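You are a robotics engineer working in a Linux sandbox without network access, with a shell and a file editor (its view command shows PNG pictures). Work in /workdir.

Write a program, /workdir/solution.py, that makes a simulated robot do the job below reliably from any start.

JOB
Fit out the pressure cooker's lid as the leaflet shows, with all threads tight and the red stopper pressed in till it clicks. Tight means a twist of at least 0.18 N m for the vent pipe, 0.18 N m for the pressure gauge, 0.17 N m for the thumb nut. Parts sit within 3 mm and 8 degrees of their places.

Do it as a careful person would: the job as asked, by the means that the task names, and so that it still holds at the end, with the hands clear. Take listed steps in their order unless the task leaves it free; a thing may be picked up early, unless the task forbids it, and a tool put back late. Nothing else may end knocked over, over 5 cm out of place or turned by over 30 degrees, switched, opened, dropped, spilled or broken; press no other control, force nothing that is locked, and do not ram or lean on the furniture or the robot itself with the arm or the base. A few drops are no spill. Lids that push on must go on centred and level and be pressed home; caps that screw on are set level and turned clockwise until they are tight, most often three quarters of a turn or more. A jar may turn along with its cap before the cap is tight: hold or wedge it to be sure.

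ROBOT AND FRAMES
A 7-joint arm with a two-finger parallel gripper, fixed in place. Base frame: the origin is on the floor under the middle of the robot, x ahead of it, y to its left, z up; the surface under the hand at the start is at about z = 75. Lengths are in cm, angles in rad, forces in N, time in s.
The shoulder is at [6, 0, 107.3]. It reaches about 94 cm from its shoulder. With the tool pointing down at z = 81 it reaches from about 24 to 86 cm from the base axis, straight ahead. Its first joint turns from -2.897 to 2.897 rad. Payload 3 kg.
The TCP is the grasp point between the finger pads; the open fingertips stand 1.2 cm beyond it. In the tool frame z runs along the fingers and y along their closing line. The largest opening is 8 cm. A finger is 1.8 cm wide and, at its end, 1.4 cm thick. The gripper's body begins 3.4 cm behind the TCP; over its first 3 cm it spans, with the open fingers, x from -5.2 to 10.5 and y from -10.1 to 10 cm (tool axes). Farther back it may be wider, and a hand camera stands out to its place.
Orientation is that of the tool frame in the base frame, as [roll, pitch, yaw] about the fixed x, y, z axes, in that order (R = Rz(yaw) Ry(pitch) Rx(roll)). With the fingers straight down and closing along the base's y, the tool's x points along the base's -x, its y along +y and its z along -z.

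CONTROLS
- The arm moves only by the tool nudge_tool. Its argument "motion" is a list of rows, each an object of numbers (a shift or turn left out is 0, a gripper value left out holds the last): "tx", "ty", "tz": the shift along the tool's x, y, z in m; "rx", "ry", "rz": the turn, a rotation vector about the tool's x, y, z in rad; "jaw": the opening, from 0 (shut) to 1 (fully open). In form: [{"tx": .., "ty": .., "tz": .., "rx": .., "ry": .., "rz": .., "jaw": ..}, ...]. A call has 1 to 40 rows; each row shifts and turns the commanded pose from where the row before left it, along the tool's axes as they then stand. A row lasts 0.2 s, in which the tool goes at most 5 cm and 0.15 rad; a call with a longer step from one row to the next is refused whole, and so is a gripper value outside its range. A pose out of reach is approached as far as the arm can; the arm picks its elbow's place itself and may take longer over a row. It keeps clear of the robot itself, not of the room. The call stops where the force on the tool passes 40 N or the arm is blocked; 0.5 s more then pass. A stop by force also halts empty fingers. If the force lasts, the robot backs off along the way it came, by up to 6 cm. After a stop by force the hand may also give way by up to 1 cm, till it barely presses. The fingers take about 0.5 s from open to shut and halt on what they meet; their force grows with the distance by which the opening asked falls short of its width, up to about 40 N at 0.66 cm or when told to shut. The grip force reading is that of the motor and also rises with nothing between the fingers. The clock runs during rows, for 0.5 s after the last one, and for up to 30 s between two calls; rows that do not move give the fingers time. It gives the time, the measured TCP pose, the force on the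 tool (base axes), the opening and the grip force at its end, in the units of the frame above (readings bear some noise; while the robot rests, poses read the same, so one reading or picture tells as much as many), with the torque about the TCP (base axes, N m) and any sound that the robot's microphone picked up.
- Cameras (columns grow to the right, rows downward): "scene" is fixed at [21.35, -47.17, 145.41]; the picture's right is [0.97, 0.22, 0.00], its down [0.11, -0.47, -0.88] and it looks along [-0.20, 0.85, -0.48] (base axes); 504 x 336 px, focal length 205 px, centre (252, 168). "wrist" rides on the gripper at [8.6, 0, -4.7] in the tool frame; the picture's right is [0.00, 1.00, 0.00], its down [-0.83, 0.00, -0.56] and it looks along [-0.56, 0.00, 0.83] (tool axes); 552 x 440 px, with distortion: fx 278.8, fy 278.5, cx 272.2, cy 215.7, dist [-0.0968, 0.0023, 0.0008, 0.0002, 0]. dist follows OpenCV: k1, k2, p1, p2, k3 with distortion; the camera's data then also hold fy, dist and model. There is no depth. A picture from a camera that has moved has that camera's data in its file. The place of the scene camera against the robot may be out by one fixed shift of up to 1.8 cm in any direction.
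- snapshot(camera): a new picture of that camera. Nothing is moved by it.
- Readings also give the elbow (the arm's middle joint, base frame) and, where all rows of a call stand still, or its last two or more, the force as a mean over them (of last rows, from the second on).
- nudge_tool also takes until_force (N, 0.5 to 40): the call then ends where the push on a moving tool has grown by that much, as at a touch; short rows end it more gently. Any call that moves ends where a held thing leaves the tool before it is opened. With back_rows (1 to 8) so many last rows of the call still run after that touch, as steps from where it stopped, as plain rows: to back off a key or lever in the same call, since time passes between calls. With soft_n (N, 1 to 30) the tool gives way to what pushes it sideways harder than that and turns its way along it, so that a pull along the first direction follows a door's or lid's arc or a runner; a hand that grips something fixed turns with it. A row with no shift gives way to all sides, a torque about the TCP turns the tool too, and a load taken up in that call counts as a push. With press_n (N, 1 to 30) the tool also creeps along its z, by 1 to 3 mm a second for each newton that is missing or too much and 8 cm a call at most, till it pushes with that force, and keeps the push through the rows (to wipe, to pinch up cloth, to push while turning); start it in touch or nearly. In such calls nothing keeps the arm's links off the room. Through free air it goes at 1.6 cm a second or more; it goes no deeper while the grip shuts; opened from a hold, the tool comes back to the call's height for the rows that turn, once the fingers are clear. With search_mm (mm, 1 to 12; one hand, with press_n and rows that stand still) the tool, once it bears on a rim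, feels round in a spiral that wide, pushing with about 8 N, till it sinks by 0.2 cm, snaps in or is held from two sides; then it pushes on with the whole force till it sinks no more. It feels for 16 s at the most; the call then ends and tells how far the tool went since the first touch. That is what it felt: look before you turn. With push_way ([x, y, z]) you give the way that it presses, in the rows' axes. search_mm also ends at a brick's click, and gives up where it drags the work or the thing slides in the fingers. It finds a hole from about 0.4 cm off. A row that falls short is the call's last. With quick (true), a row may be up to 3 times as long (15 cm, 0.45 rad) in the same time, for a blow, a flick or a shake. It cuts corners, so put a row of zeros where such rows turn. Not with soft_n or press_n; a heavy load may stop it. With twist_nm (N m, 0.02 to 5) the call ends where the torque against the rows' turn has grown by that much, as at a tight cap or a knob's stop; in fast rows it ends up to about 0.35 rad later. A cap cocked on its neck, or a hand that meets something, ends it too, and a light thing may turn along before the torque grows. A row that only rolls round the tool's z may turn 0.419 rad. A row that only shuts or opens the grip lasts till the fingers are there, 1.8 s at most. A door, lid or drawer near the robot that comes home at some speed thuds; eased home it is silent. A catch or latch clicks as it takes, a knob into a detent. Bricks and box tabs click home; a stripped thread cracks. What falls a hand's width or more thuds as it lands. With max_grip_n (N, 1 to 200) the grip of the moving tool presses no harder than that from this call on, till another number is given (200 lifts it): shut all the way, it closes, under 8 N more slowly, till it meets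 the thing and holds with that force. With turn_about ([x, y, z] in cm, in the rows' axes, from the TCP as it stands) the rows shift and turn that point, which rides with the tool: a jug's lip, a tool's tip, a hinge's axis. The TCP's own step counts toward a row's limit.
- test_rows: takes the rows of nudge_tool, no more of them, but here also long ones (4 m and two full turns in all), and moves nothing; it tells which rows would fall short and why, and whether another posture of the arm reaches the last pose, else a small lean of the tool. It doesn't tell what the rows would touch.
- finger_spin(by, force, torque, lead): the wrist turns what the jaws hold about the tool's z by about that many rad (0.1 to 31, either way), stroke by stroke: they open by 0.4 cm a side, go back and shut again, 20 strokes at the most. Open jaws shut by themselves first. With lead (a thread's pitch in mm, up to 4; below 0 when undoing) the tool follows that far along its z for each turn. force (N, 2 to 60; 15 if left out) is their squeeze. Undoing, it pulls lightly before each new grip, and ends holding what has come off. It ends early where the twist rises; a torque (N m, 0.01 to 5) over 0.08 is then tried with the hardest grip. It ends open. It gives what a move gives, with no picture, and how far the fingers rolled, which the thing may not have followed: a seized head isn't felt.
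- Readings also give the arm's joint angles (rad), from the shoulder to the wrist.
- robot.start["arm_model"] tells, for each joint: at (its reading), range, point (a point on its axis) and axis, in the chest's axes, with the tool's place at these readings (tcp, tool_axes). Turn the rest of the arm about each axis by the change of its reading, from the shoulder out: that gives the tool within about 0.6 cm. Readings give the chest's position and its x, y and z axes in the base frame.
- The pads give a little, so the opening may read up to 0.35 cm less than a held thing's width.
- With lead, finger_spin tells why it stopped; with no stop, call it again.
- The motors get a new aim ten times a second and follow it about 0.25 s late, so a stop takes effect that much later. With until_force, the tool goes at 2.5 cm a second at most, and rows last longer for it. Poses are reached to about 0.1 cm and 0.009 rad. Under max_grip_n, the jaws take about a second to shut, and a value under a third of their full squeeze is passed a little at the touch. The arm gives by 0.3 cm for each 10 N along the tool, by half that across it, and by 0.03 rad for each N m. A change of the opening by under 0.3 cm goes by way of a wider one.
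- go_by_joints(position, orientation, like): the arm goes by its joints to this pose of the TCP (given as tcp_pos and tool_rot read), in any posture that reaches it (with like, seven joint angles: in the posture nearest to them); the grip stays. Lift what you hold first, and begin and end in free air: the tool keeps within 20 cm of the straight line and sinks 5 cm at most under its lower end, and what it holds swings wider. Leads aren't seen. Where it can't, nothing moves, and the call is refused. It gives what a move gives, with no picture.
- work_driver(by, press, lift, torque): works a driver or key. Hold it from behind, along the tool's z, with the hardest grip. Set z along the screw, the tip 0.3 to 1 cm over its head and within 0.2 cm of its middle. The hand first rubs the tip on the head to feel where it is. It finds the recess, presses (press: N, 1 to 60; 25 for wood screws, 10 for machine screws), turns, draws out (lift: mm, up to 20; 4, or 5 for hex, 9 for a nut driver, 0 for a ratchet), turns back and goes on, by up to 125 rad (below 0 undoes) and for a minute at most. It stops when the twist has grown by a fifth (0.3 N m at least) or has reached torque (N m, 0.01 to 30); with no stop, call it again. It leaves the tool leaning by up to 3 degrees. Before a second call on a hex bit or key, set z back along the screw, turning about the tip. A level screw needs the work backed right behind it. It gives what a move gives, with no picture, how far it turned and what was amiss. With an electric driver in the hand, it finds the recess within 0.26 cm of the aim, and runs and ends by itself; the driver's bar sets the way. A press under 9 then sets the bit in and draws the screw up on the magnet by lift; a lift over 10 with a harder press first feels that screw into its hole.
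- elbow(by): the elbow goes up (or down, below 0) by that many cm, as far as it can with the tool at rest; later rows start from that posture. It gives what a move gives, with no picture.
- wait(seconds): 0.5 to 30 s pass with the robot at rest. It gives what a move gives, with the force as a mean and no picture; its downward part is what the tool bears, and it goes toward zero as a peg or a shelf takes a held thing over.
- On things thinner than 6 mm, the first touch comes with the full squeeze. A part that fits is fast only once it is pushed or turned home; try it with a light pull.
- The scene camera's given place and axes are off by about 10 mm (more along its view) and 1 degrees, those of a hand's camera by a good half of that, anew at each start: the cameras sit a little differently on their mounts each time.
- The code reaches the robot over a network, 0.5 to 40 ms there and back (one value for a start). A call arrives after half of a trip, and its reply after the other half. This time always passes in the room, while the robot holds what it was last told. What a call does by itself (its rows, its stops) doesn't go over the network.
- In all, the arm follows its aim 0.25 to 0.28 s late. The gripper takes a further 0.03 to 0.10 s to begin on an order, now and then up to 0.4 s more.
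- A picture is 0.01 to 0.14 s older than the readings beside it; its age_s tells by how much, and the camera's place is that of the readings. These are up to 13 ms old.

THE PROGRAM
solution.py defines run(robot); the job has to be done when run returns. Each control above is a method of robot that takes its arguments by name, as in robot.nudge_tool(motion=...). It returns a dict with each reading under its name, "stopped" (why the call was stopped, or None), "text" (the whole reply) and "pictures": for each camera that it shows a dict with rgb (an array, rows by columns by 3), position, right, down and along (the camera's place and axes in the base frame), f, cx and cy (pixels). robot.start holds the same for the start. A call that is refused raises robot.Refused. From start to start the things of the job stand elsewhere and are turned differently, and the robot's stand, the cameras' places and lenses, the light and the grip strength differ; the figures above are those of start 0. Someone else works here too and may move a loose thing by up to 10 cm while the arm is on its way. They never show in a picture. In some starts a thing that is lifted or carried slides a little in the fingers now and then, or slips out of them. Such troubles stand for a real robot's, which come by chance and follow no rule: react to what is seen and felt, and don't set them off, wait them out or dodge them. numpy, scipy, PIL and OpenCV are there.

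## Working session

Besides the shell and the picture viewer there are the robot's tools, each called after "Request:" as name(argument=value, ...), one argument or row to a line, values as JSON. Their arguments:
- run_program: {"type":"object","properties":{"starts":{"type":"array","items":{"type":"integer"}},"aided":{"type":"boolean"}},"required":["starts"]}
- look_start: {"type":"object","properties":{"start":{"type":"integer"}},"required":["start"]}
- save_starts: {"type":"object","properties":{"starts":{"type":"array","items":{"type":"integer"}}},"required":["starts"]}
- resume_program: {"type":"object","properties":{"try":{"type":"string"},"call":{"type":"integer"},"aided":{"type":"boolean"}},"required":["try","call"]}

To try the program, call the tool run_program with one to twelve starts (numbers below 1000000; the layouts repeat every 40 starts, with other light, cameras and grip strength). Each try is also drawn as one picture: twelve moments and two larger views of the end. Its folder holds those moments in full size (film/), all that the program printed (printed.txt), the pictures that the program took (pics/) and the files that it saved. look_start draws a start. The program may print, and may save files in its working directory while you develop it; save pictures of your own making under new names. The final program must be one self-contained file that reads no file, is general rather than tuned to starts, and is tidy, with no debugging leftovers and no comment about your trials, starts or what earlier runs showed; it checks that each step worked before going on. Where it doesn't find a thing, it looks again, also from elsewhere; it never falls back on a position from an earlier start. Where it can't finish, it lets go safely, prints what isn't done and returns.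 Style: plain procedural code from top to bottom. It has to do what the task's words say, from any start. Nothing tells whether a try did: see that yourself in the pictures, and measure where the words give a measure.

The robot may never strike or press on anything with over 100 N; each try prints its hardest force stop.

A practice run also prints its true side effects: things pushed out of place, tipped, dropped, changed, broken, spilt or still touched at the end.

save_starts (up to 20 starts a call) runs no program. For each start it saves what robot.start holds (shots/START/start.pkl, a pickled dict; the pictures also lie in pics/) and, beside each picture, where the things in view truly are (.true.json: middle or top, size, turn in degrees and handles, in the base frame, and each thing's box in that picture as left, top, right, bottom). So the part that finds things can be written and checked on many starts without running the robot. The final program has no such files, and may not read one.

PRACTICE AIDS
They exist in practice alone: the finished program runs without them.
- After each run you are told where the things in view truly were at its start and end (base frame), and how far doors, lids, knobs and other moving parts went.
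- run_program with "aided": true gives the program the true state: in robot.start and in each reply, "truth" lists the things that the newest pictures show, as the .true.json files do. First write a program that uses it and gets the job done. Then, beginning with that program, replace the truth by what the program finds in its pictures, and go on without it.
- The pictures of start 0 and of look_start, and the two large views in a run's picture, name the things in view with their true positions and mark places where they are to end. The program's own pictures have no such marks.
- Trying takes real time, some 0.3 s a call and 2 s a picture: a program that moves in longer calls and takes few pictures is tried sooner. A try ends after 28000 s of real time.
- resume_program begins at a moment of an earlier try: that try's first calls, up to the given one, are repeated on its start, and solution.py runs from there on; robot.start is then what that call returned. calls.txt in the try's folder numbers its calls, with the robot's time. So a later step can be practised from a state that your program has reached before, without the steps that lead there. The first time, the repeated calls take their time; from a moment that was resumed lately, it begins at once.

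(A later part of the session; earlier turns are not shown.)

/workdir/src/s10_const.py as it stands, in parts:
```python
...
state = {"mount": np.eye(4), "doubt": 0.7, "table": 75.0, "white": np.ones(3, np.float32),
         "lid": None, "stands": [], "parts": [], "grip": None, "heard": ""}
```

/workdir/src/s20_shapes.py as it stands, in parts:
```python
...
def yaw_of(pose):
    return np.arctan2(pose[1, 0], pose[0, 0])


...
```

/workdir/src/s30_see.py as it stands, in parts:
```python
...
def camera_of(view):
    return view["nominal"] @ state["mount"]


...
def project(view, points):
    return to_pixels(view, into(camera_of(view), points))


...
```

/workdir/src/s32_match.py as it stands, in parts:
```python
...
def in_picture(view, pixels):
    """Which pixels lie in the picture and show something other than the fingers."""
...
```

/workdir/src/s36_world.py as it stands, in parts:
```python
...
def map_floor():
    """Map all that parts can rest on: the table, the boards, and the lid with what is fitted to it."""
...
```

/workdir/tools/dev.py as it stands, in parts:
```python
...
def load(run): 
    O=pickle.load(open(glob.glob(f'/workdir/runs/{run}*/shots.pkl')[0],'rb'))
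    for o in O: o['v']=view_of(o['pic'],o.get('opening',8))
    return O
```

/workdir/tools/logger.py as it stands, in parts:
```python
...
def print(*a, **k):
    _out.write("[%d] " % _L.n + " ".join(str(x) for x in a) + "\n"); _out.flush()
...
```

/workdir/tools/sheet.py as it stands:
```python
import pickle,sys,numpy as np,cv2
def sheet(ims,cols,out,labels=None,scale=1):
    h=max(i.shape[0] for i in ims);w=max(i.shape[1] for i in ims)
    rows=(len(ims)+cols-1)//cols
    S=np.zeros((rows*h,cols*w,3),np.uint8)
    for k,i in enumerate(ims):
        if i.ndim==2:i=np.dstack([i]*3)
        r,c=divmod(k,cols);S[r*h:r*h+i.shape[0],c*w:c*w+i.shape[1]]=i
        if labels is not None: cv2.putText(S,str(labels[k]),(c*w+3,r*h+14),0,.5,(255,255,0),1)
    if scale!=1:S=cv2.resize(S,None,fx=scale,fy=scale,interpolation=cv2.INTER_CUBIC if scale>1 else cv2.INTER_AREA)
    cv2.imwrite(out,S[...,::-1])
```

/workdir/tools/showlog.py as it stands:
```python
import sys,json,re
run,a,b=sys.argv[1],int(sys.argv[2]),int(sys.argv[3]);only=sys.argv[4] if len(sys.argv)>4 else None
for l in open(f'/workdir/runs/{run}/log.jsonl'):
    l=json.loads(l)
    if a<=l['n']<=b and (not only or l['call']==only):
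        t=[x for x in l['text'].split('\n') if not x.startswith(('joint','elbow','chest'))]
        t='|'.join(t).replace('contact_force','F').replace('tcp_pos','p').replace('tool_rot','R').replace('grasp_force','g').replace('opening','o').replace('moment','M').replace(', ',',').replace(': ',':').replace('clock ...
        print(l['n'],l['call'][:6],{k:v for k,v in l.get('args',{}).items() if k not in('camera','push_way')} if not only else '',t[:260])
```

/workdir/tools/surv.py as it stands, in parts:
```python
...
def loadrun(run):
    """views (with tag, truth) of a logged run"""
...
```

Request:
run_program(
  starts=[18,19,21,22,23,24,26,29,31,32,36,37],
  aided=true,
)

```text
start 18: the program ran to its end; ended at 1191 s after 678 calls; force stops 0; side effects: none; picture: runs/022_start18/film.png
truly, at the start (base frame, cm): cooker lid middle [41.4, 33.6, 78.4], turned -45.0 degrees; fibre washer middle [9.2, 50.2, 77.0], turned -45.0 degrees; fibre washer middle [15.6, 43.8, 77.0], turned -45.0 degrees; valve weight middle [6.6, 66.2, 76.5], turned 122.0 degrees; heat shield middle [60.1, 11.0, 77.2], turned -50.0 degrees; lid handle middle [62.4, 18.1, 78.3], turned 127.0 degrees; vent pipe middle [31.9, 56.4, 77.7], turned 20.0 degrees; pressure gauge middle [36.5, 68.7, 76.7], turned -90.0 degrees; safety stopper middle [17.7, 59.8, 76.9], turned -13.0 degrees; thumb nut middle [47.4, 0.7, 75.7], turned 90.0 degrees; thumb nut middle [46.7, 7.3, 76.2], turned -34.0 degrees; handle board middle [62.4, 12.9, 76.5], turned -50.0 degrees; cooker lid leaflet middle [67.3, 59.1, 88.3], turned -52.0 degrees
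truly, at the end (base frame, cm): cooker lid middle [40.8, 33.6, 78.4], turned -46.0 degrees; fibre washer middle [40.6, 42.1, 79.5], turned -79.0 degrees; valve weight middle [40.6, 42.2, 83.3], turned 89.0 degrees; lock pin middle [39.2, 25.0, 80.5], turned 62.0 degrees; heat shield middle [40.0, 32.9, 79.2], turned 134.0 degrees; lid handle middle [40.1, 33.0, 82.1], turned 134.0 degrees; vent pipe middle [40.6, 42.1, 81.7], turned 54.0 degrees; pressure gauge middle [49.3, 33.3, 81.5], turned -65.0 degrees; safety stopper middle [32.2, 32.2, 80.0], turned -47.0 degrees; thumb nut middle [44.4, 28.5, 81.2], turned -158.0 degrees; thumb nut middle [35.8, 37.4, 81.2], turned 91.0 degrees; valve board middle [20.2, 54.8, 76.5], turned -45.0 degrees; handle board middle [62.4, 12.9, 76.5], turned -50.0 degrees; cooker lid leaflet middle [67.3, 59.1, 88.3], turned -52.0 degrees

start 19: the program ran to its end; ended at 1046 s after 591 calls; force stops 0; side effects: none; picture: runs/022_start19/film.png
truly, at the start (base frame, cm): cooker lid middle [38.6, 29.7, 78.4], turned -45.0 degrees; fibre washer middle [15.6, 43.8, 77.0], turned -45.0 degrees; valve weight middle [38.3, 75.3, 76.5], turned -112.0 degrees; lock pin middle [30.2, 51.0, 77.4], turned 157.0 degrees; heat shield middle [63.5, 7.5, 77.2], turned -33.0 degrees; lid handle middle [66.2, 15.5, 78.3], turned 140.0 degrees; vent pipe middle [-1.0, 55.2, 76.9], turned -55.0 degrees; pressure gauge middle [9.8, 37.1, 76.7], turned -99.0 degrees; thumb nut middle [52.6, 1.9, 76.5], turned -13.0 degrees; thumb nut middle [59.5, 1.5, 76.5], turned 97.0 degrees; handle board middle [65.2, 10.0, 76.5], turned -33.0 degrees
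truly, at the end (base frame, cm): cooker lid middle [38.4, 29.7, 78.4], turned -45.0 degrees; fibre washer middle [46.8, 29.4, 79.5], turned -97.0 degrees; fibre washer middle [38.0, 38.2, 79.5], turned -78.0 degrees; valve weight middle [38.1, 38.2, 83.3], turned -111.0 degrees; lock pin middle [36.9, 21.0, 80.5], turned 125.0 degrees; heat shield middle [37.7, 29.0, 79.2], turned 136.0 degrees; lid handle middle [37.7, 28.9, 82.1], turned 135.0 degrees; vent pipe middle [38.1, 38.2, 81.7], turned -31.0 degrees; pressure gauge middle [46.9, 29.4, 81.5], turned -82.0 degrees; safety stopper middle [29.8, 28.1, 80.0], turned 32.0 degrees; thumb nut middle [42.1, 24.6, 81.2], turned 94.0 degrees; thumb nut middle [33.3, 33.3, 81.2], turned -133.0 degrees; valve board middle [20.1, 54.8, 76.5], turned -45.0 degrees; handle board middle [65.2, 10.0, 76.5], turned -33.0 degrees; cooker lid leaflet middle [69.1, 56.0, 88.3], turned -44.0 degrees

start 21: the program ran to its end; ended at 1121 s after 608 calls; force stops 0; side effects: none; picture: runs/022_start21/film.png
truly, at the start (base frame, cm): cooker lid middle [51.7, 29.2, 78.4], turned -47.0 degrees; fibre washer middle [21.4, 46.2, 77.0], turned -40.0 degrees; fibre washer middle [28.3, 40.4, 77.0], turned -40.0 degrees; valve weight middle [30.8, 45.6, 77.3], turned -135.0 degrees; lock pin middle [33.9, 40.0, 77.4], turned -9.0 degrees; heat shield middle [73.7, 6.5, 77.2], turned -47.0 degrees; lid handle middle [72.5, 1.0, 78.3], turned 134.0 degrees; vent pipe middle [15.5, 41.2, 76.9], turned -57.0 degrees; pressure gauge middle [19.1, 33.0, 76.7], turned 93.0 degrees; safety stopper middle [45.7, 55.8, 76.9], turned -84.0 degrees; thumb nut middle [65.6, 0.2, 76.5], turned 39.0 degrees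; thumb nut middle [67.6, -9.8, 75.7], turned -18.0 degrees; valve board middle [31.9, 51.8, 76.5], turned -40.0 degrees
truly, at the end (base frame, cm): cooker lid middle [51.5, 29.2, 78.4], turned -47.0 degrees; valve weight middle [51.4, 37.6, 83.3], turned -153.0 degrees; lock pin middle [49.6, 20.6, 80.5], turned -43.0 degrees; heat shield middle [50.8, 28.5, 79.2], turned -47.0 degrees; lid handle middle [50.7, 28.5, 82.1], turned 133.0 degrees; vent pipe middle [51.5, 37.6, 81.7], turned 22.0 degrees; pressure gauge middle [59.9, 28.6, 81.5], turned 62.0 degrees; safety stopper middle [42.8, 27.9, 80.0], turned -63.0 degrees; thumb nut middle [55.0, 23.9, 81.2], turned 143.0 degrees; thumb nut middle [46.5, 33.0, 81.2], turned 99.0 degrees; valve board middle [31.8, 51.8, 76.5], turned -39.0 degrees; cooker lid leaflet middle [72.4, 59.6, 88.3], turned -46.0 degrees; handle board middle [75.9, 8.6, 76.5], turned -47.0 degrees

start 22: the program ran to its end; ended at 1130 s after 628 calls; force stops 0; side effects: none; picture: runs/022_start22/film.png
truly, at the start (base frame, cm): cooker lid middle [47.6, 46.2, 78.4], turned -45.0 degrees; fibre washer middle [12.7, 60.8, 77.0], turned -45.0 degrees; fibre washer middle [19.1, 54.4, 77.0], turned -45.0 degrees; valve weight middle [37.4, 68.0, 77.3], turned -72.0 degrees; lock pin middle [28.4, 54.6, 76.6], turned -122.0 degrees; heat shield middle [64.9, 20.2, 77.2], turned -42.0 degrees; lid handle middle [77.0, 20.1, 78.3], turned 106.0 degrees; vent pipe middle [15.3, 57.0, 77.7], turned -150.0 degrees; pressure gauge middle [25.2, 38.7, 76.7], turned -136.0 degrees; safety stopper middle [42.2, 74.8, 76.1], turned 53.0 degrees; thumb nut middle [69.8, 34.2, 76.5], turned 99.0 degrees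; thumb nut middle [53.1, 21.2, 76.5], turned 161.0 degrees; handle board middle [67.0, 22.4, 76.5], turned -42.0 degrees
truly, at the end (base frame, cm): cooker lid middle [47.6, 46.1, 78.4], turned -45.0 degrees; fibre washer middle [47.3, 54.7, 79.5], turned -65.0 degrees; valve weight middle [47.2, 54.7, 83.3], turned -35.0 degrees; lock pin middle [46.0, 37.5, 80.5], turned -146.0 degrees; heat shield middle [46.9, 45.5, 79.2], turned -45.0 degrees; lid handle middle [46.8, 45.5, 82.1], turned 135.0 degrees; vent pipe middle [47.3, 54.6, 81.7], turned -109.0 degrees; pressure gauge middle [56.0, 45.9, 81.5], turned -95.0 degrees; safety stopper middle [38.9, 44.6, 80.0], turned 79.0 degrees; thumb nut middle [51.2, 41.1, 81.2], turned 177.0 degrees; thumb nut middle [42.5, 49.8, 81.2], turned -101.0 degrees; cooker lid leaflet middle [66.5, 74.2, 88.3], turned -39.0 degrees; valve board middle [23.7, 65.4, 76.5], turned -45.0 degrees; handle board middle [67.0, 22.4, 76.5], turned -42.0 degrees

start 23: the program ran to its end; ended at 722 s after 388 calls; force stops 0; side effects: none; picture: runs/022_start23/film.png
truly, at the start (base frame, cm): cooker lid middle [40.5, 31.8, 78.4], turned -42.0 degrees; fibre washer middle [9.2, 51.2, 77.0], turned -46.0 degrees; fibre washer middle [15.5, 44.7, 77.0], turned -46.0 degrees; valve weight middle [23.4, 50.8, 77.3], turned 61.0 degrees; lock pin middle [39.8, 64.0, 76.6], turned 88.0 degrees; heat shield middle [60.5, 10.3, 77.2], turned -45.0 degrees; lid handle middle [71.9, -1.8, 77.5], turned -142.0 degrees; vent pipe middle [6.9, 42.1, 76.9], turned -179.0 degrees; pressure gauge middle [22.4, 67.4, 77.5], turned -130.0 degrees; safety stopper middle [31.3, 52.8, 76.9], turned 66.0 degrees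; thumb nut middle [46.8, 0.7, 75.7], turned 23.0 degrees; thumb nut middle [53.0, 2.2, 76.5], turned -45.0 degrees; valve board middle [20.2, 55.7, 76.5], turned -46.0 degrees
truly, at the end (base frame, cm): cooker lid middle [40.4, 31.8, 78.4], turned -42.0 degrees; fibre washer middle [49.0, 31.9, 79.5], turned -95.0 degrees; fibre washer middle [39.7, 40.2, 79.5], turned -75.0 degrees; valve weight middle [23.4, 50.8, 77.3], turned 61.0 degrees; lock pin middle [39.8, 64.0, 76.6], turned 88.0 degrees; heat shield middle [60.5, 10.3, 77.2], turned -45.0 degrees; lid handle middle [71.9, -1.8, 77.5], turned -142.0 degrees; vent pipe middle [39.7, 40.2, 81.7], turned -102.0 degrees; pressure gauge middle [22.4, 67.5, 77.5], turned -130.0 degrees; safety stopper middle [31.3, 52.8, 76.9], turned 66.0 degrees; thumb nut middle [46.8, 0.7, 75.7], turned 23.0 degrees; thumb nut middle [53.0, 2.2, 76.5], turned -45.0 degrees; handle board middle [62.6, 12.4, 76.5], turned -45.0 degrees; valve board middle [20.2, 55.7, 76.5], turned -46.0 degrees; cooker lid leaflet middle [71.0, 53.0, 88.3], turned -31.0 degrees

start 24: the program ran to its end; ended at 1129 s after 616 calls; force stops 0; side effects: none; picture: runs/022_start24/film.png
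truly, at the start (base frame, cm): cooker lid middle [37.5, 36.8, 78.4], turned -40.0 degrees; fibre washer middle [5.7, 53.7, 77.0], turned -45.0 degrees; fibre washer middle [12.0, 47.4, 77.0], turned -45.0 degrees; valve weight middle [34.4, 66.8, 76.5], turned -40.0 degrees; lock pin middle [5.4, 59.1, 77.4], turned -71.0 degrees; heat shield middle [58.9, 13.3, 77.2], turned -53.0 degrees; lid handle middle [66.3, 21.2, 78.3], turned -62.0 degrees; vent pipe middle [14.7, 62.4, 77.7], turned -169.0 degrees; pressure gauge middle [-3.9, 60.7, 76.7], turned -168.0 degrees; safety stopper middle [17.9, 67.0, 76.9], turned 20.0 degrees; thumb nut middle [66.5, 11.1, 76.5], turned -127.0 degrees; valve board middle [16.6, 58.3, 76.5], turned -45.0 degrees
truly, at the end (base frame, cm): cooker lid middle [37.3, 36.7, 78.4], turned -41.0 degrees; fibre washer middle [36.4, 45.1, 79.5], turned -76.0 degrees; valve weight middle [36.5, 45.1, 83.3], turned 9.0 degrees; lock pin middle [36.4, 28.0, 80.5], turned -123.0 degrees; heat shield middle [36.7, 36.0, 79.2], turned -41.0 degrees; lid handle middle [36.6, 35.9, 82.1], turned -41.0 degrees; vent pipe middle [36.4, 45.2, 81.7], turned -114.0 degrees; pressure gauge middle [45.8, 37.0, 81.5], turned -160.0 degrees; safety stopper middle [28.8, 34.5, 80.0], turned 1.0 degrees; thumb nut middle [41.3, 31.9, 81.2], turned -21.0 degrees; thumb nut middle [32.0, 40.0, 81.2], turned 68.0 degrees; cooker lid leaflet middle [60.9, 58.2, 88.3], turned -42.0 degrees; valve board middle [16.6, 58.3, 76.5], turned -45.0 degrees; handle board middle [61.4, 15.0, 76.5], turned -53.0 degrees

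start 26: the program ran to its end; ended at 1050 s after 581 calls; force stops 0; side effects: none; picture: runs/022_start26/film.png
truly, at the start (base frame, cm): cooker lid middle [48.6, 33.8, 78.4], turned -43.0 degrees; fibre washer middle [16.3, 50.2, 77.0], turned -45.0 degrees; fibre washer middle [22.6, 43.8, 77.0], turned -45.0 degrees; valve weight middle [42.5, 64.7, 76.5], turned -140.0 degrees; lock pin middle [29.7, 59.1, 77.4], turned -45.0 degrees; heat shield middle [69.8, 9.7, 77.2], turned -61.0 degrees; lid handle middle [77.7, 14.0, 78.3], turned -61.0 degrees; vent pipe middle [24.5, 29.6, 76.9], turned 143.0 degrees; pressure gauge middle [20.5, 70.1, 76.7], turned -132.0 degrees; safety stopper middle [27.0, 55.9, 76.9], turned -125.0 degrees; thumb nut middle [81.9, 17.5, 76.5], turned 84.0 degrees; thumb nut middle [84.6, 11.9, 76.5], turned -34.0 degrees; valve board middle [27.2, 54.8, 76.5], turned -45.0 degrees
truly, at the end (base frame, cm): cooker lid middle [48.4, 33.7, 78.4], turned -43.0 degrees; fibre washer middle [56.8, 33.7, 79.5], turned -87.0 degrees; fibre washer middle [47.8, 42.1, 79.5], turned -67.0 degrees; valve weight middle [47.8, 42.2, 83.3], turned -120.0 degrees; lock pin middle [47.2, 25.0, 80.5], turned -77.0 degrees; heat shield middle [47.7, 33.0, 79.2], turned -43.0 degrees; lid handle middle [47.7, 33.0, 82.1], turned -43.0 degrees; vent pipe middle [47.8, 42.2, 81.7], turned -159.0 degrees; pressure gauge middle [56.9, 33.7, 81.5], turned -109.0 degrees; safety stopper middle [39.8, 31.8, 80.0], turned -124.0 degrees; thumb nut middle [52.3, 28.7, 81.2], turned -159.0 degrees; thumb nut middle [43.2, 37.2, 81.2], turned 90.0 degrees; cooker lid leaflet middle [69.5, 60.6, 88.3], turned -41.0 degrees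; valve board middle [27.2, 54.8, 76.5], turned -45.0 degrees; handle board middle [72.4, 11.2, 76.5], turned -61.0 degrees

start 29: the program ran to its end; ended at 1253 s after 724 calls; force stops 0; side effects: none; picture: runs/022_start29/film.png
truly, at the start (base frame, cm): cooker lid middle [49.9, 35.6, 78.4], turned -132.0 degrees; fibre washer middle [25.8, 46.4, 77.0], turned -45.0 degrees; valve weight middle [45.4, 70.1, 76.5], turned 130.0 degrees; lock pin middle [49.1, 66.0, 76.6], turned 118.0 degrees; heat shield middle [71.1, 13.8, 77.2], turned -45.0 degrees; lid handle middle [74.5, 23.3, 78.3], turned -41.0 degrees; vent pipe middle [27.1, 64.5, 77.7], turned -70.0 degrees; pressure gauge middle [15.9, 63.9, 76.7], turned -65.0 degrees; safety stopper middle [33.7, 68.3, 76.9], turned -174.0 degrees; thumb nut middle [86.4, 7.0, 75.7], turned 92.0 degrees; thumb nut middle [56.7, 5.5, 75.7], turned -84.0 degrees; handle board middle [73.2, 15.9, 76.5], turned -45.0 degrees
truly, at the end (base frame, cm): cooker lid middle [49.8, 35.7, 78.4], turned -132.0 degrees; fibre washer middle [58.2, 36.4, 79.5], turned -77.0 degrees; valve weight middle [58.2, 36.4, 83.3], turned 128.0 degrees; lock pin middle [41.2, 36.8, 80.5], turned 122.0 degrees; heat shield middle [49.2, 36.4, 79.2], turned -132.0 degrees; lid handle middle [49.2, 36.4, 82.1], turned -132.0 degrees; vent pipe middle [58.3, 36.4, 81.7], turned -40.0 degrees; pressure gauge middle [50.0, 27.2, 81.5], turned -80.0 degrees; safety stopper middle [47.8, 44.2, 80.0], turned 166.0 degrees; thumb nut middle [53.2, 40.9, 81.2], turned 93.0 degrees; thumb nut middle [44.9, 31.7, 81.2], turned -62.0 degrees; valve board middle [30.4, 57.3, 76.5], turned -45.0 degrees; handle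 board middle [73.2, 15.9, 76.5], turned -45.0 degrees; cooker lid leaflet middle [73.0, 65.6, 88.3], turned -54.0 degrees
truly, parts that move: meal box front wall turns from 90 (shut) to 0 (open) degrees: 0 at the start, 0 to 0 on the way, 0 at the end

start 31: the program ran to its end; ended at 1106 s after 588 calls; force stops 0; side effects: none; picture: runs/022_start31/film.png
truly, at the start (base frame, cm): cooker lid middle [43.8, 27.6, 78.4], turned -45.0 degrees; fibre washer middle [12.7, 46.7, 77.0], turned -45.0 degrees; fibre washer middle [19.1, 40.3, 77.0], turned -45.0 degrees; valve weight middle [17.9, 30.5, 76.5], turned -19.0 degrees; lock pin middle [19.7, 52.7, 77.4], turned -180.0 degrees; heat shield middle [67.0, 3.0, 77.2], turned -40.0 degrees; lid handle middle [77.0, 4.9, 78.3], turned 115.0 degrees; vent pipe middle [13.2, 52.3, 77.7], turned -124.0 degrees; pressure gauge middle [6.8, 57.5, 76.7], turned -42.0 degrees; safety stopper middle [41.6, 66.1, 76.1], turned -164.0 degrees; thumb nut middle [56.8, -9.7, 75.7], turned 13.0 degrees; thumb nut middle [78.5, 13.8, 76.5], turned 167.0 degrees; valve board middle [23.7, 51.3, 76.5], turned -45.0 degrees
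truly, at the end (base frame, cm): cooker lid middle [43.6, 27.7, 78.4], turned -45.0 degrees; fibre washer middle [43.5, 36.1, 79.5], turned -72.0 degrees; valve weight middle [43.4, 36.2, 83.3], turned -32.0 degrees; lock pin middle [42.0, 19.1, 80.5], turned 126.0 degrees; heat shield middle [42.9, 27.0, 79.2], turned 134.0 degrees; lid handle middle [42.9, 27.0, 82.1], turned 135.0 degrees; vent pipe middle [43.4, 36.1, 81.7], turned -93.0 degrees; pressure gauge middle [52.1, 27.3, 81.5], turned -36.0 degrees; safety stopper middle [35.0, 26.2, 80.0], turned -169.0 degrees; thumb nut middle [47.3, 22.5, 81.2], turned 127.0 degrees; thumb nut middle [38.6, 31.4, 81.2], turned -89.0 degrees; valve board middle [23.7, 51.3, 76.5], turned -45.0 degrees; cooker lid leaflet middle [71.5, 54.0, 88.3], turned -32.0 degrees; handle board middle [68.9, 5.3, 76.5], turned -40.0 degrees

start 32: the program ran to its end; ended at 1153 s after 697 calls; force stops 0; side effects: none; picture: runs/022_start32/film.png
truly, at the start (base frame, cm): cooker lid middle [42.4, 43.4, 78.4], turned -45.0 degrees; fibre washer middle [13.7, 61.2, 77.0], turned -42.0 degrees; fibre washer middle [20.4, 55.1, 77.0], turned -42.0 degrees; valve weight middle [21.2, 70.0, 77.3], turned -123.0 degrees; lock pin middle [26.2, 61.0, 77.4], turned -87.0 degrees; heat shield middle [64.0, 20.9, 77.2], turned -45.0 degrees; lid handle middle [70.7, 30.3, 78.3], turned 170.0 degrees; vent pipe middle [38.7, 70.3, 77.7], turned -18.0 degrees; pressure gauge middle [8.3, 52.5, 76.7], turned 63.0 degrees; safety stopper middle [21.6, 76.8, 76.9], turned 145.0 degrees; thumb nut middle [52.7, 11.1, 75.7], turned 11.0 degrees; thumb nut middle [54.4, 6.5, 75.7], turned -38.0 degrees
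truly, at the end (base frame, cm): cooker lid middle [42.3, 43.3, 78.4], turned -46.0 degrees; fibre washer middle [42.0, 51.8, 79.5], turned -62.0 degrees; valve weight middle [42.0, 51.7, 83.3], turned -145.0 degrees; lock pin middle [40.7, 34.7, 80.5], turned -126.0 degrees; heat shield middle [41.6, 42.7, 79.2], turned -45.0 degrees; lid handle middle [41.5, 42.7, 82.1], turned 134.0 degrees; vent pipe middle [42.1, 51.8, 81.7], turned 95.0 degrees; pressure gauge middle [50.8, 42.9, 81.5], turned 86.0 degrees; safety stopper middle [33.6, 41.8, 80.0], turned 105.0 degrees; thumb nut middle [45.9, 38.2, 81.2], turned 108.0 degrees; thumb nut middle [37.2, 47.0, 81.2], turned 14.0 degrees; valve board middle [24.4, 66.3, 76.5], turned -42.0 degrees; cooker lid leaflet middle [60.5, 74.3, 88.3], turned -38.0 degrees; handle board middle [66.1, 23.0, 76.5], turned -45.0 degrees

start 36: the program ran to its end; ended at 1153 s after 645 calls; force stops 0; side effects: none; picture: runs/022_start36/film.png
truly, at the start (base frame, cm): cooker lid middle [47.7, 32.7, 78.4], turned 129.0 degrees; valve weight middle [41.6, 64.4, 77.3], turned 22.0 degrees; heat shield middle [71.1, 13.8, 77.2], turned -45.0 degrees; lid handle middle [81.8, 19.2, 78.3], turned 97.0 degrees; pressure gauge middle [30.8, 77.7, 76.7], turned 165.0 degrees; thumb nut middle [61.5, 0.7, 75.7], turned 127.0 degrees; thumb nut middle [66.3, 9.8, 76.5], turned 67.0 degrees; handle board middle [73.2, 15.9, 76.5], turned -45.0 degrees
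truly, at the end (base frame, cm): cooker lid middle [47.6, 32.7, 78.4], turned 129.0 degrees; valve weight middle [47.1, 24.2, 83.3], turned 44.0 degrees; lock pin middle [50.1, 41.1, 80.5], turned 177.0 degrees; heat shield middle [48.4, 33.3, 79.2], turned -51.0 degrees; lid handle middle [48.4, 33.3, 82.1], turned 129.0 degrees; vent pipe middle [47.0, 24.2, 81.7], turned 115.0 degrees; pressure gauge middle [39.2, 33.9, 81.5], turned -157.0 degrees; safety stopper middle [56.4, 33.3, 80.0], turned 145.0 degrees; thumb nut middle [52.3, 28.5, 81.2], turned -131.0 degrees; thumb nut middle [44.6, 38.2, 81.2], turned -168.0 degrees; handle board middle [73.2, 15.9, 76.5], turned -45.0 degrees; valve board middle [30.8, 58.3, 76.5], turned -45.0 degrees; cooker lid leaflet middle [81.1, 53.3, 88.3], turned -60.0 degrees
truly, parts that move: meal box left front ear turns from 90 (shut) to 0 (open) degrees: -0 at the start, -0 to -0 on the way, -0 at the end; meal box front wall turns from 90 (shut) to 0 (open) degrees: 0 at the start, 0 to 0 on the way, 0 at the end; meal box right front ear turns from 90 (shut) to 0 (open) degrees: -0 at the start, -0 to -0 on the way, -0 at the end

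start 37: the program ran to its end; ended at 1181 s after 702 calls; force stops 1, the hardest at 40 N; side effects: none; picture: runs/022_start37/film.png
truly, at the start (base frame, cm): cooker lid middle [52.1, 36.9, 78.4], turned -47.0 degrees; fibre washer middle [20.7, 52.8, 77.0], turned -43.0 degrees; fibre washer middle [27.3, 46.6, 77.0], turned -43.0 degrees; valve weight middle [24.3, 67.2, 76.5], turned -43.0 degrees; heat shield middle [71.8, 15.6, 77.2], turned -45.0 degrees; lid handle middle [76.7, -1.3, 77.5], turned 21.0 degrees; vent pipe middle [28.7, 31.2, 76.9], turned 72.0 degrees; pressure gauge middle [34.2, 50.2, 77.5], turned -88.0 degrees; safety stopper middle [11.8, 50.2, 76.1], turned 100.0 degrees; thumb nut middle [56.6, 9.5, 75.7], turned 59.0 degrees; thumb nut middle [62.3, 14.9, 76.5], turned -78.0 degrees; handle board middle [73.9, 17.7, 76.5], turned -45.0 degrees
truly, at the end (base frame, cm): cooker lid middle [51.9, 36.9, 78.4], turned -48.0 degrees; fibre washer middle [52.0, 45.3, 79.5], turned -75.0 degrees; valve weight middle [52.0, 45.4, 83.3], turned -75.0 degrees; lock pin middle [50.0, 28.4, 80.5], turned 74.0 degrees; heat shield middle [51.1, 36.2, 79.2], turned -48.0 degrees; lid handle middle [51.2, 36.2, 82.1], turned 132.0 degrees; vent pipe middle [52.0, 45.4, 81.7], turned 131.0 degrees; pressure gauge middle [60.3, 36.2, 81.5], turned -43.0 degrees; safety stopper middle [43.2, 35.7, 80.0], turned 58.0 degrees; thumb nut middle [46.9, 40.8, 81.2], turned 136.0 degrees; thumb nut middle [55.3, 31.7, 81.2], turned -11.0 degrees; valve board middle [31.6, 57.7, 76.5], turned -43.0 degrees; handle board middle [73.9, 17.7, 76.5], turned -45.0 degrees; cooker lid leaflet middle [81.5, 58.7, 88.3], turned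 -40.0 degrees
```

```bash
cd /workdir && cp -r runs/022_start23 runs/022_start37 runs/022_start29 runs/022_start18 runs/022_start32 data/ && python tools/brief.py '022_*'
```

```text
##### 022_start18
[110] == vent pipe
   [123] still there 0.07
[123] == vent pipe
   [134] close vent pipe 0.27 [33.79 57.02 76.82] 93.0
   [143] nearby vent pipe 0.62
[317] == heat shield
   [338] lined up [ 0. 0.04 -0. ] 0.36
[377] == thumb nut
   [386] close thumb nut 0.68 [46.73 7.23 76.23] 35.37
   [392] set down tilt [0.0, 38.0]
[396] == thumb nut
   [502] twists n=24 max 0.36 borne 0.21
   [533] lid 0.65 [-0.48 -0.18 0. ] -0.43
[630] == weight
   [678] Done: all parts are seated, the threads are tight and the stopper is home.
   [678] END t 1455 cpu 122 clock 1190.5 rss 333 vm
##### 022_start19
[336] == thumb nut
   [355] held thumb nut 0.13 0.63 [-0.02 0.01 0.47] [ 0. -0.53 -0. ]
[542] == weight
   [591] Done: all parts are seated, the threads are tight and the stopper is home.
   [591] END t 1311 cpu 105 clock 1046.0 rss 333 vm
##### 022_start21
[281] == heat shield
   [292] grasp (False, False, ([ 0.35, -0. , 0.8 ]), 0, 0, (8.0), ([-1.94, 12.08]))
   [298] gripped 3.15 6.6 [ 0.02 0.03 -0.04]
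   [299] set down tilt [2.0, 3.0]
[561] == weight
   [608] Done: all parts are seated, the threads are tight and the stopper is home.
   [608] END t 1350 cpu 117 clock 1121.3 rss 333 vm
##### 022_start22
[53] == washer
   [73] lid 0.49 [0.04 0.05 0. ] 0.37
[311] == handle
   [327] STOP stopped in row 11: the held thing left the tool; the commanded pose is now the measured one
   [328] grip changed 2.16 0.01 [63.66 31.29 86.12]
[328] == handle
   [338] close handle 0.19 [63.3 30.97 76.91] 91.43
   [347] nearby handle 0.72
[375] == thumb nut
   [446] stroke 0.13 [-0.05 -0.1 0.03] [-3.9, -8.3, 3.8] 0.01 2.19 False
[580] == weight
   [628] Done: all parts are seated, the threads are tight and the stopper is home.
   [628] END t 1351 cpu 120 clock 1130.3 rss 333 vm
##### 022_start23
   [51] found gauge 0.31 [21.96 67.18 78.4 ]
[163] == gauge
   [173] close gauge -0.36 [21.75 66.8 76.68] 103.92
   [182] nearby gauge 0.28
   [183] fell short [ 38.49 29.9 103.99] [ 37.99 29.6 103.83] [ 0. 19.82]
   [184] fell short [ 38.49 29.9 103.99] [ 37.97 29.63 103.83] [ 0. 19.82]
   [185] fell short [ 38.49 29.9 103.99] [ 37.96 29.63 103.83] [ 0. 19.82]
   [220] surveyed for gauge 0.25
   [230] close gauge 0.22 [74.47 -5.4 76.6 ] 61.75
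   [239] nearby gauge 0.22
   [272] surveyed for gauge 0.3
   [281] close gauge 0.23 [73.59 -0.58 77.26] 81.34
   [290] nearby gauge 0.22
   [323] surveyed for gauge 0.26
   [334] close gauge 0.16 [75.27 0.35 77.2 ] 24.95
   [344] nearby gauge 0.37
   [353] close gauge 0.25 [96.18 -3.87 76.94] 9.58
   [354] fell short [93.91 -9.16 98.35] [91.46 -6.17 89.28] [-1.6 -8.46]
   [355] fell short [93.91 -9.16 98.35] [91.47 -6.18 89.26] [-1.6 -8.46]
   [356] fell short [93.91 -9.16 98.35] [91.42 -6.16 89.38] [-1.6 -8.46]
   [359] fell short [90.71 -7.28 98.35] [91.29 -6.13 89.5 ] [-0.61 -9.28]
   [360] fell short [90.71 -7.28 98.35] [91. -6.18 89.88] [-0.61 -9.28]
   [361] fell short [90.71 -7.28 98.35] [90.94 -6.17 90.04] [-0.61 -9.28]
   [364] fell short [90.56 -3.58 98.35] [90.74 -6.2 90.21] [ 0.41 -9.39]
   [365] fell short [90.56 -3.58 98.35] [90.57 -6.01 90.41] [ 0.41 -9.39]
   [366] fell short [90.56 -3.58 98.35] [90.49 -5.99 90.55] [ 0.41 -9.39]
   [368] nearby gauge 0.4
   [378] close gauge 0.24 [77.14 -3. 76.77] 73.6
   [387] nearby gauge 0.3
   [388] Not done: these parts are not seated and fast: gauge, stopper, lock pin, heat shield, handle, thumb nut, thumb nut, weight.
   [388] END t 952 cpu 221 clock 722.4 rss 330 vm
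##### 022_start24
[162] == gauge
   [208] twists n=4 max 0.53 borne 0.34
[338] == thumb nut
   [347] close thumb nut 0.7 [51.51 2.11 76.18] 37.17
   [353] set down tilt [0.0, 38.0]
[566] == weight
   [616] Done: all parts are seated, the threads are tight and the stopper is home.
   [616] END t 1410 cpu 110 clock 1129.5 rss 337 vm
##### 022_start26
[531] == weight
   [544] still there 0.49
   [581] Done: all parts are seated, the threads are tight and the stopper is home.
   [581] END t 1304 cpu 105 clock 1050.3 rss 337 vm
##### 022_start29
[207] == gauge
   [220] still there 0.05
[220] == gauge
   [230] close gauge 0.18 [17.95 62.49 77.34] 68.6
   [239] nearby gauge 0.78
[419] == thumb nut
   [434] set down tilt [0.0, 15.0]
   [436] put at [0.1 0.09 1. ]
[573] == thumb nut
   [614] stroke 0.13 [-0.06 -0.04 0.01] [-7.1, -8.8, 3.6] -0.03 2.07 False
[675] == weight
   [724] Done: all parts are seated, the threads are tight and the stopper is home.
   [724] END t 1508 cpu 117 clock 1253.3 rss 333 vm
##### 022_start31
   [51] found vent pipe 0.48 [13.27 52.29 77.65]
[214] == stopper
   [243] inspect stopper 0.91 [-0.01 -0.07 0.2 ] 1.86 -0.02
   [245] pressed [-0.06 0.02 0.15] heard: snap
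[540] == weight
   [588] Done: all parts are seated, the threads are tight and the stopper is home.
   [588] END t 1332 cpu 112 clock 1105.7 rss 335 vm
##### 022_start32
[284] == stopper
   [314] inspect stopper 0.92 [ 0.03 -0.07 0.21] 2.1 0.02
   [316] pressed [-0.07 -0.01 0.1 ] heard: snap
[411] == thumb nut
   [520] twists n=28 max 0.24 borne 0.20
[649] == weight
   [697] Done: all parts are seated, the threads are tight and the stopper is home.
   [697] END t 1461 cpu 107 clock 1152.7 rss 337 vm
##### 022_start36
[112] == vent pipe
   [129] STOP stopped in row 12: the held thing left the tool; the commanded pose is now the measured one
   [130] grip changed 2.62 0.0 [38.9 46.1 82.7]
[130] == vent pipe
   [139] close vent pipe 0.16 [40.22 46.2 78.26] 107.07
   [148] nearby vent pipe 0.64
[204] == gauge
   [219] set down tilt [0.0, 15.0]
[596] == weight
   [611] gripped 3.12 3.2 [-0.25 -0.01 0.04]
   [645] Done: all parts are seated, the threads are tight and the stopper is home.
   [645] END t 1411 cpu 112 clock 1153.2 rss 331 vm
##### 022_start37
[116] == vent pipe
   [222] twists n=28 max 0.27 borne 0.21
[234] == gauge
   [244] close gauge 0.2 [36.04 50.05 77.9 ] 92.37
   [253] nearby gauge 0.77
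[363] == heat shield
   [388] STOP stopped in row 1: the force on the tool passed its limit at 40 N (the readings are from after the stop); the commanded pose is now the measured one
[425] == thumb nut
   [527] twists n=25 max 0.23 borne 0.18
[650] == weight
   [702] Done: all parts are seated, the threads are tight and the stopper is home.
   [702] END t 1485 cpu 102 clock 1181.0 rss 337 vm
```

```bash
cd /workdir && grep -n "" data/022_start37/notes.txt | sed -n '/== heat shield/,/== handle/p' | cut -c1-220; python tools/showlog.py 022_start37 383 392 | cut -c1-330; ls data/022_start23/pics | head -80 | tr '\n' ' '; cat tools/dev.py tools/surv.py
```

```text
110:[363] ===== heat shield t 821 clock 600.7
111:[374] close heat shield 0.72 [71.85 15.51 77.13] 1.49
112:[374] grasp (True, True, array([0.  , 0.  , 0.75]), 0, 0, 4.56, array([-2.13, 12.21]))
113:[378] still there 0.88
114:[380] gripped 3.12 3.16 [ 0.07 -0.11 -0.1 ]
115:[385] held heat shield 0.77 0.82 [-0.04  0.01 -0.07] [-0.    0.11  0.  ]
116:[385] lid 0.56 [0.02 0.   0.  ] 0.11
117:[385] lined up [ 0.02 -0.02  0.  ] 0.23
118:[387] slid to 0.25 [-0.08  0.06]
119:[388] STOP stopped in row 1: the force on the tool passed its limit at 40 N (the readings are from after the stop); the commanded pose is now the measured one
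120:[395] lid 0.65 [0.   0.02 0.  ] -0.07
121:[395] inspect heat shield 0.83 [-0.1  -0.02 -0.02] 0.88 0.0
122:[395] ===== handle t 867 clock 655.1
383 elbow {'by': 20} 637.6|p:[51.21,36.44,85.12]|R:[3.142,0.005,-0.817]|F:[0.5,-0.8,-0.6]|M:[0.0,-0.04,0.01]|o:3.12|g:24.9|out of reach,approached as far as the arm can:row 1
384 wait {'seconds': 0.5} 638.6|p:[51.21,36.44,85.13]|R:[3.142,0.005,-0.817]|F:[-1.2,0.1,-0.2]|mF:[0.19,0.05,-0.56]|M:[0.03,0.01,-0.04]|o:3.12|g:24.7
385 snapsh {} taken
386 nudge_ {'motion': 4, 'until_force': 3} 640.5|p:[51.17,36.25,83.25]|R:[-3.141,0.001,-0.824]|F:[0.4,0.3,0.0]|M:[0.04,0.03,0.02]|o:3.12|g:25.1
387 nudge_ {'motion': 22, 'until_force': 4, 'soft_n': 1} 645.5|p:[51.13,36.28,80.03]|R:[-3.141,0.0,-0.824]|F:[-0.2,-0.2,1.8]|M:[0.04,0.0,0.02]|o:3.12|g:25.1
388 nudge_ {'motion': 1} 646.2|p:[51.09,36.27,80.04]|R:[3.14,0.0,-0.824]|F:[1.3,0.3,0.0]|mF:[-1.32,-0.45,5.97]|M:[0.0,-0.02,-0.03]|o:3.93|g:0.1|stops so far:1,the hardest at 40 N|stopped in row 1:the force on the tool passed its limit at 40 N (the readings are from after the stop); th
389 nudge_ {'motion': 7, 'until_force': 6} 648.1|p:[51.16,36.3,82.95]|R:[3.14,0.0,-0.824]|F:[-0.1,-0.4,0.2]|M:[0.02,-0.02,-0.01]|o:3.93|g:0.0|stops so far:1,the hardest at 40 N
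390 nudge_ {'motion': 5} 649.9|p:[51.35,36.28,90.16]|R:[-3.138,0.0,-0.867]|F:[-1.0,-0.1,1.3]|M:[0.02,0.02,-0.01]|o:7.94|g:0.1|stops so far:1,the hardest at 40 N
391 wait {'seconds': 0.5} 650.9|p:[51.36,36.27,90.13]|R:[-3.138,-0.002,-0.867]|F:[0.7,-0.5,0.8]|mF:[0.03,0.12,0.0]|M:[0.03,0.0,0.03]|o:7.94|g:0.0|stops so far:1,the hardest at 40 N
392 snapsh {} taken
000_scene.json 000_scene.png 000_wrist.json 000_wrist.png 003_wrist.json 003_wrist.png 007_wrist.json 007_wrist.png 011_wrist.json 011_wrist.png 014_wrist.json 014_wrist.png 018_wrist.json 018_wrist.png 022_wrist.json 022_wrist.png 026_wrist.json 026_wrist.png 029_wrist.json 029_wrist.png 033_wrist.json 033_wrist.png 036_wrist.json 036_wrist.png 040_wrist.json 040_wrist.png 043_wrist.json 043_wrist.png 047_wrist.json 047_wrist.png 050_wrist.json 050_wrist.png 054_wrist.json 054_wrist.png 057_wrist.json 057_wrist.png 061_wrist.json 061_wrist.png 065_wrist.json 065_wrist.png 068_wrist.json 068_wrist.png 072_wrist.json 072_wrist.png 076_wrist.json 076_wrist.png 083_wrist.json 083_wrist.png 091_wrist.json 091_wrist.png 095_wrist.json 095_wrist.png 098_wrist.json 098_wrist.png 102_wrist.json 102_wrist.png 105_wrist.json 105_wrist.png 109_wrist.json 109_wrist.png 116_wrist.json 116_wrist.png 125_wrist.json 125_wrist.png 128_wrist.json 128_wrist.png 132_wrist.json 132_wrist.png 135_wrist.json 135_wrist.png 138_wrist.json 138_wrist.png 142_wrist.json 142_wrist.png 149_wrist.json 149_wrist.png 187_wrist.json 187_wrist.png 190_wrist.json 190_wrist.png import sys,glob,pickle,time
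sys.path.insert(0,'/workdir/tools')
from sheet import sheet
def debug(*a): print(' '.join(str(np.round(x,2)) if isinstance(x,(float,np.floating)) else str(x) for x in a))
for f in sorted(glob.glob('/workdir/src/s*.py')): exec(compile(open(f).read(),f,'exec'))
np.set_printoptions(precision=3,suppress=True,linewidth=160)
def draw(view,items,scale=3,crop=None,gamma=.8):
    im=cv2.resize((255*(view['image']/255)**gamma).astype(np.uint8),None,fx=scale,fy=scale,interpolation=cv2.INTER_CUBIC)
    allp=[]
    for shape,pose in items:
        P,px,n=outline(shape,pose,view);allp.append(px)
        for u in px: cv2.circle(im,tuple(np.round((u+.5)*scale-.5).astype(int).tolist()),0 if scale<3 else 1,(0,255,0) if len(allp)==1 else (255,0,255),-1)
    if crop:
        c=np.vstack(allp) if len(allp) and len(np.vstack(allp)) else project(view,items[0][1][:3,3][None])
        c=((c.min(0)+c.max(0))/2*scale).astype(int)
        im=cv2.getRectSubPix(im,(crop,crop),(float(c[0]),float(c[1])))
    return im
def mountvec(): return np.r_[state['mount'][:3,3],np.degrees(cv2.Rodrigues(state['mount'][:3,:3])[0].ravel())]
def load(run): 
    O=pickle.load(open(glob.glob(f'/workdir/runs/{run}*/shots.pkl')[0],'rb'))
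    for o in O: o['v']=view_of(o['pic'],o.get('opening',8))
    return O
exec(open('/workdir/tools/dev.py').read())
import json
def loadrun(run):
    """views (with tag, truth) of a logged run"""
    L=[json.loads(l) for l in open(f'{run}/log.jsonl')]
    snaps=[l for l in L if l['call']=='snapshot' and l['args'].get('camera')=='wrist']
    files=sorted(glob.glob(f'{run}/pics/*_wrist.json'))
    V=[];T={}
    for f,l in zip(files,[L[0]]+snaps):
        p=json.load(open(f));p['rgb']=cv2.imread(f[:-4]+'png')[...,::-1].copy()
        v=view_of(p,l.get('opening') or 8.0);v['tag']=l.get('tag','start');v['truth']=l.get('truth') or [];v['rgb']=p['rgb'];v['n']=l['n'];v['mount']=l.get('mount');V.append(v)
        for t in v['truth']: T[(t['name'],tuple(t['centre']))]=t
    arm=L[0]['arm']
    state['shoulder']=np.array([6,0,107.31])
    return V,list(T.values()),arm
STARTS=[1,5,7,8,9,15,20,27,30,33,34,38]
def survey(i): return loadrun(f'/workdir/data/012_start{i}')
CAL=pickle.load(open('/workdir/v/cal.pkl','rb'))
def calsurvey(i):
    V,T,arm=survey(i);lid,state['mount']=CAL[i];state['doubt']=.25;state['table']=lid[2,3]-3.8;state['lid']=lid;state['white']=np.ones(3,np.float32)
    g=np.vstack([laid_out(v,level_grid(lid[:3,3],12,.5))[0].reshape(-1,3) for v in V[1:7]]);g=g[(g.min(1)>30)&(g.max(1)<235)];state['white']=np.median(g/g[:,1:2],axis=0)
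    return V,T,lid
def ortho(views,pose,hx,hy,px=.1,mode='median'):
    xs=np.arange(-hx,hx,px);ys=np.arange(hy,-hy,-px)
    P=outof(pose,np.dstack([*np.meshgrid(xs,ys),np.zeros((len(ys),len(xs)))]))
    S=[]
    for v in views:
        u=project(v,P);im=sample(v['image'],u);im[in_picture(v,u)<.9]=np.nan;S.append(im)
    import warnings;warnings.simplefilter('ignore')
    return np.nan_to_num(np.nanmedian(S,axis=0)).clip(0,255).astype(np.uint8)
def tr(T,name): return [t for t in T if t['name']==name]
NAMES={'fibre washer':'washer','valve weight':'weight','lock pin':'lock pin','heat shield':'heat shield','lid handle':'handle','vent pipe':'vent pipe','pressure gauge':'gauge','safety stopper':'stopper','thumb nut':'thumb nut'}
def groups(V,T):
    G={}
    for v in V[18:]: G.setdefault(v['tag'],[]).append(v)
    for tag,vs in G.items():
        *n,x,y=tag.split();n=' '.join(n);t=min(tr(T,n),key=lambda t:np.hypot(t['centre'][0]-float(x),t['centre'][1]-float(y)))
        yield NAMES[n],t,vs
INV={v:k for k,v in NAMES.items()}
def world(i):
    V,T,lid=calsurvey(i);W={}
    for k in (0,1): W.update(pickle.load(open(f'/workdir/v/world{k}.pkl','rb')))
    state.update(W[i]);map_floor();return V,T,lid
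```

```bash
cd /workdir && ls data/022_start23/pics/*wrist.png | wc -l; ls data/022_start23; python - <<'EOF'
import json
L=[json.loads(l) for l in open('/workdir/data/022_start23/log.jsonl')]
S=[l for l in L if l['call']=='snapshot']
print(len(S),[l['n'] for l in S])
for l in S:
    if 163<l['n']<176:
        print(l['n'],[t for t in l['truth'] if 'gauge' in t['name']])
EOF
ls data/022_start23/pics/*wrist.png | tail -45 | xargs -n1 basename | tr '\n' ' '; cat tools/sheet.py
```

```text
108
calls.txt
film
film.png
log.jsonl
notes.txt
pics
printed.txt
solution.py
state_0051.pkl
state_0079.pkl
state_0108.pkl
state_0163.pkl
107 [3, 6, 9, 12, 15, 18, 21, 24, 27, 30, 33, 36, 39, 42, 45, 48, 51, 54, 57, 60, 63, 69, 76, 79, 82, 85, 88, 91, 97, 105, 108, 111, 114, 117, 120, 126, 160, 163, 166, 169, 173, 176, 179, 182, 187, 191, 195, 199, 202, 205, 208, 211, 214, 217, 220, 224, 227, 230, 233, 236, 239, 242, 245, 248, 251, 254, 257, 260, 263, 266, 269, 272, 275, 278, 281, 284, 287, 290, 293, 296, 299, 302, 305, 308, 311, 314, 317, 320, 323, 327, 330, 334, 337, 340, 344, 347, 350, 353, 358, 363, 368, 371, 374, 378, 381, 384, 387]
166 [{'name': 'pressure gauge', 'centre': [22.4, 67.5, 77.5], 'size': [4.8, 4.8, 3.4], 'yaw': -130.0, 'tilt': 0, 'foot_top_z': [75.8, 79.2]}]
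169 [{'name': 'pressure gauge', 'centre': [22.4, 67.5, 77.5], 'size': [4.8, 4.8, 3.4], 'yaw': -130.0, 'tilt': 0, 'foot_top_z': [75.8, 79.2]}]
173 [{'name': 'pressure gauge', 'centre': [22.4, 67.5, 77.5], 'size': [4.8, 4.8, 3.4], 'yaw': -130.0, 'tilt': 0, 'foot_top_z': [75.8, 79.2]}]
279_wrist.png 283_wrist.png 286_wrist.png 289_wrist.png 292_wrist.png 295_wrist.png 298_wrist.png 301_wrist.png 305_wrist.png 308_wrist.png 312_wrist.png 315_wrist.png 318_wrist.png 321_wrist.png 324_wrist.png 327_wrist.png 331_wrist.png 334_wrist.png 337_wrist.png 340_wrist.png 343_wrist.png 346_wrist.png 349_wrist.png 352_wrist.png 356_wrist.png 359_wrist.png 362_wrist.png 366_wrist.png 370_wrist.png 374_wrist.png 377_wrist.png 380_wrist.png 384_wrist.png 388_wrist.png 391_wrist.png 394_wrist.png 399_wrist.png 404_wrist.png 409_wrist.png 413_wrist.png 416_wrist.png 420_wrist.png 423_wrist.png 426_wrist.png 429_wrist.png import pickle,sys,numpy as np,cv2
def sheet(ims,cols,out,labels=None,scale=1):
    h=max(i.shape[0] for i in ims);w=max(i.shape[1] for i in ims)
    rows=(len(ims)+cols-1)//cols
    S=np.zeros((rows*h,cols*w,3),np.uint8)
    for k,i in enumerate(ims):
        if i.ndim==2:i=np.dstack([i]*3)
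        r,c=divmod(k,cols);S[r*h:r*h+i.shape[0],c*w:c*w+i.shape[1]]=i
        if labels is not None: cv2.putText(S,str(labels[k]),(c*w+3,r*h+14),0,.5,(255,255,0),1)
    if scale!=1:S=cv2.resize(S,None,fx=scale,fy=scale,interpolation=cv2.INTER_CUBIC if scale>1 else cv2.INTER_AREA)
    cv2.imwrite(out,S[...,::-1])
```

```bash
cd /workdir && export OMP_NUM_THREADS=1 OPENBLAS_NUM_THREADS=1 && cat > /tmp/a.py <<'EOF'
exec(open('/workdir/tools/surv.py').read())
V,T,arm=loadrun('/workdir/data/022_start23')
state.update(pickle.load(open('/workdir/data/022_start23/state_0163.pkl','rb')));map_floor()
print([(s['name'],s['pose'][:3,3],np.degrees(yaw_of(s['pose']))) for s in state['stands']])
print([t for t in T if t['name']=='valve board'][:1])
P=np.array([22.4,67.5,77.5])
ims=[];lab=[]
for v in V:
    if v['n']<=182 and in_picture(v,project(v,P[None]))[0]>.9:
        u=project(v,P[None])[0];d=np.linalg.norm(camera_of(v)[:3,3]-P);r=int(278*6/d)
        im=cv2.getRectSubPix(v['rgb'],(2*r,2*r),(float(u[0]),float(u[1])));ims.append(cv2.resize(im,(300,300),interpolation=cv2.INTER_CUBIC));lab.append(v['n'])
sheet(ims[-15:],5,'/workdir/v/g23.png',lab[-15:])
EOF
python /tmp/a.py
```

```text
[('valve board', array([20.217, 55.637, 74.966]), np.float64(-45.340216973974236)), ('handle board', array([62.577, 12.415, 74.966]), np.float64(-44.98660088827127)), ('leaflet', array([ 2.361, 80.689, 74.966]), np.float64(-47.34335481753))]
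[{'name': 'valve board', 'centre': [20.2, 55.7, 76.5], 'size': [20.0, 30.0, 3.0], 'yaw': -46.0, 'tilt': 0, 'foot_top_z': [75.0, 78.0]}]
```

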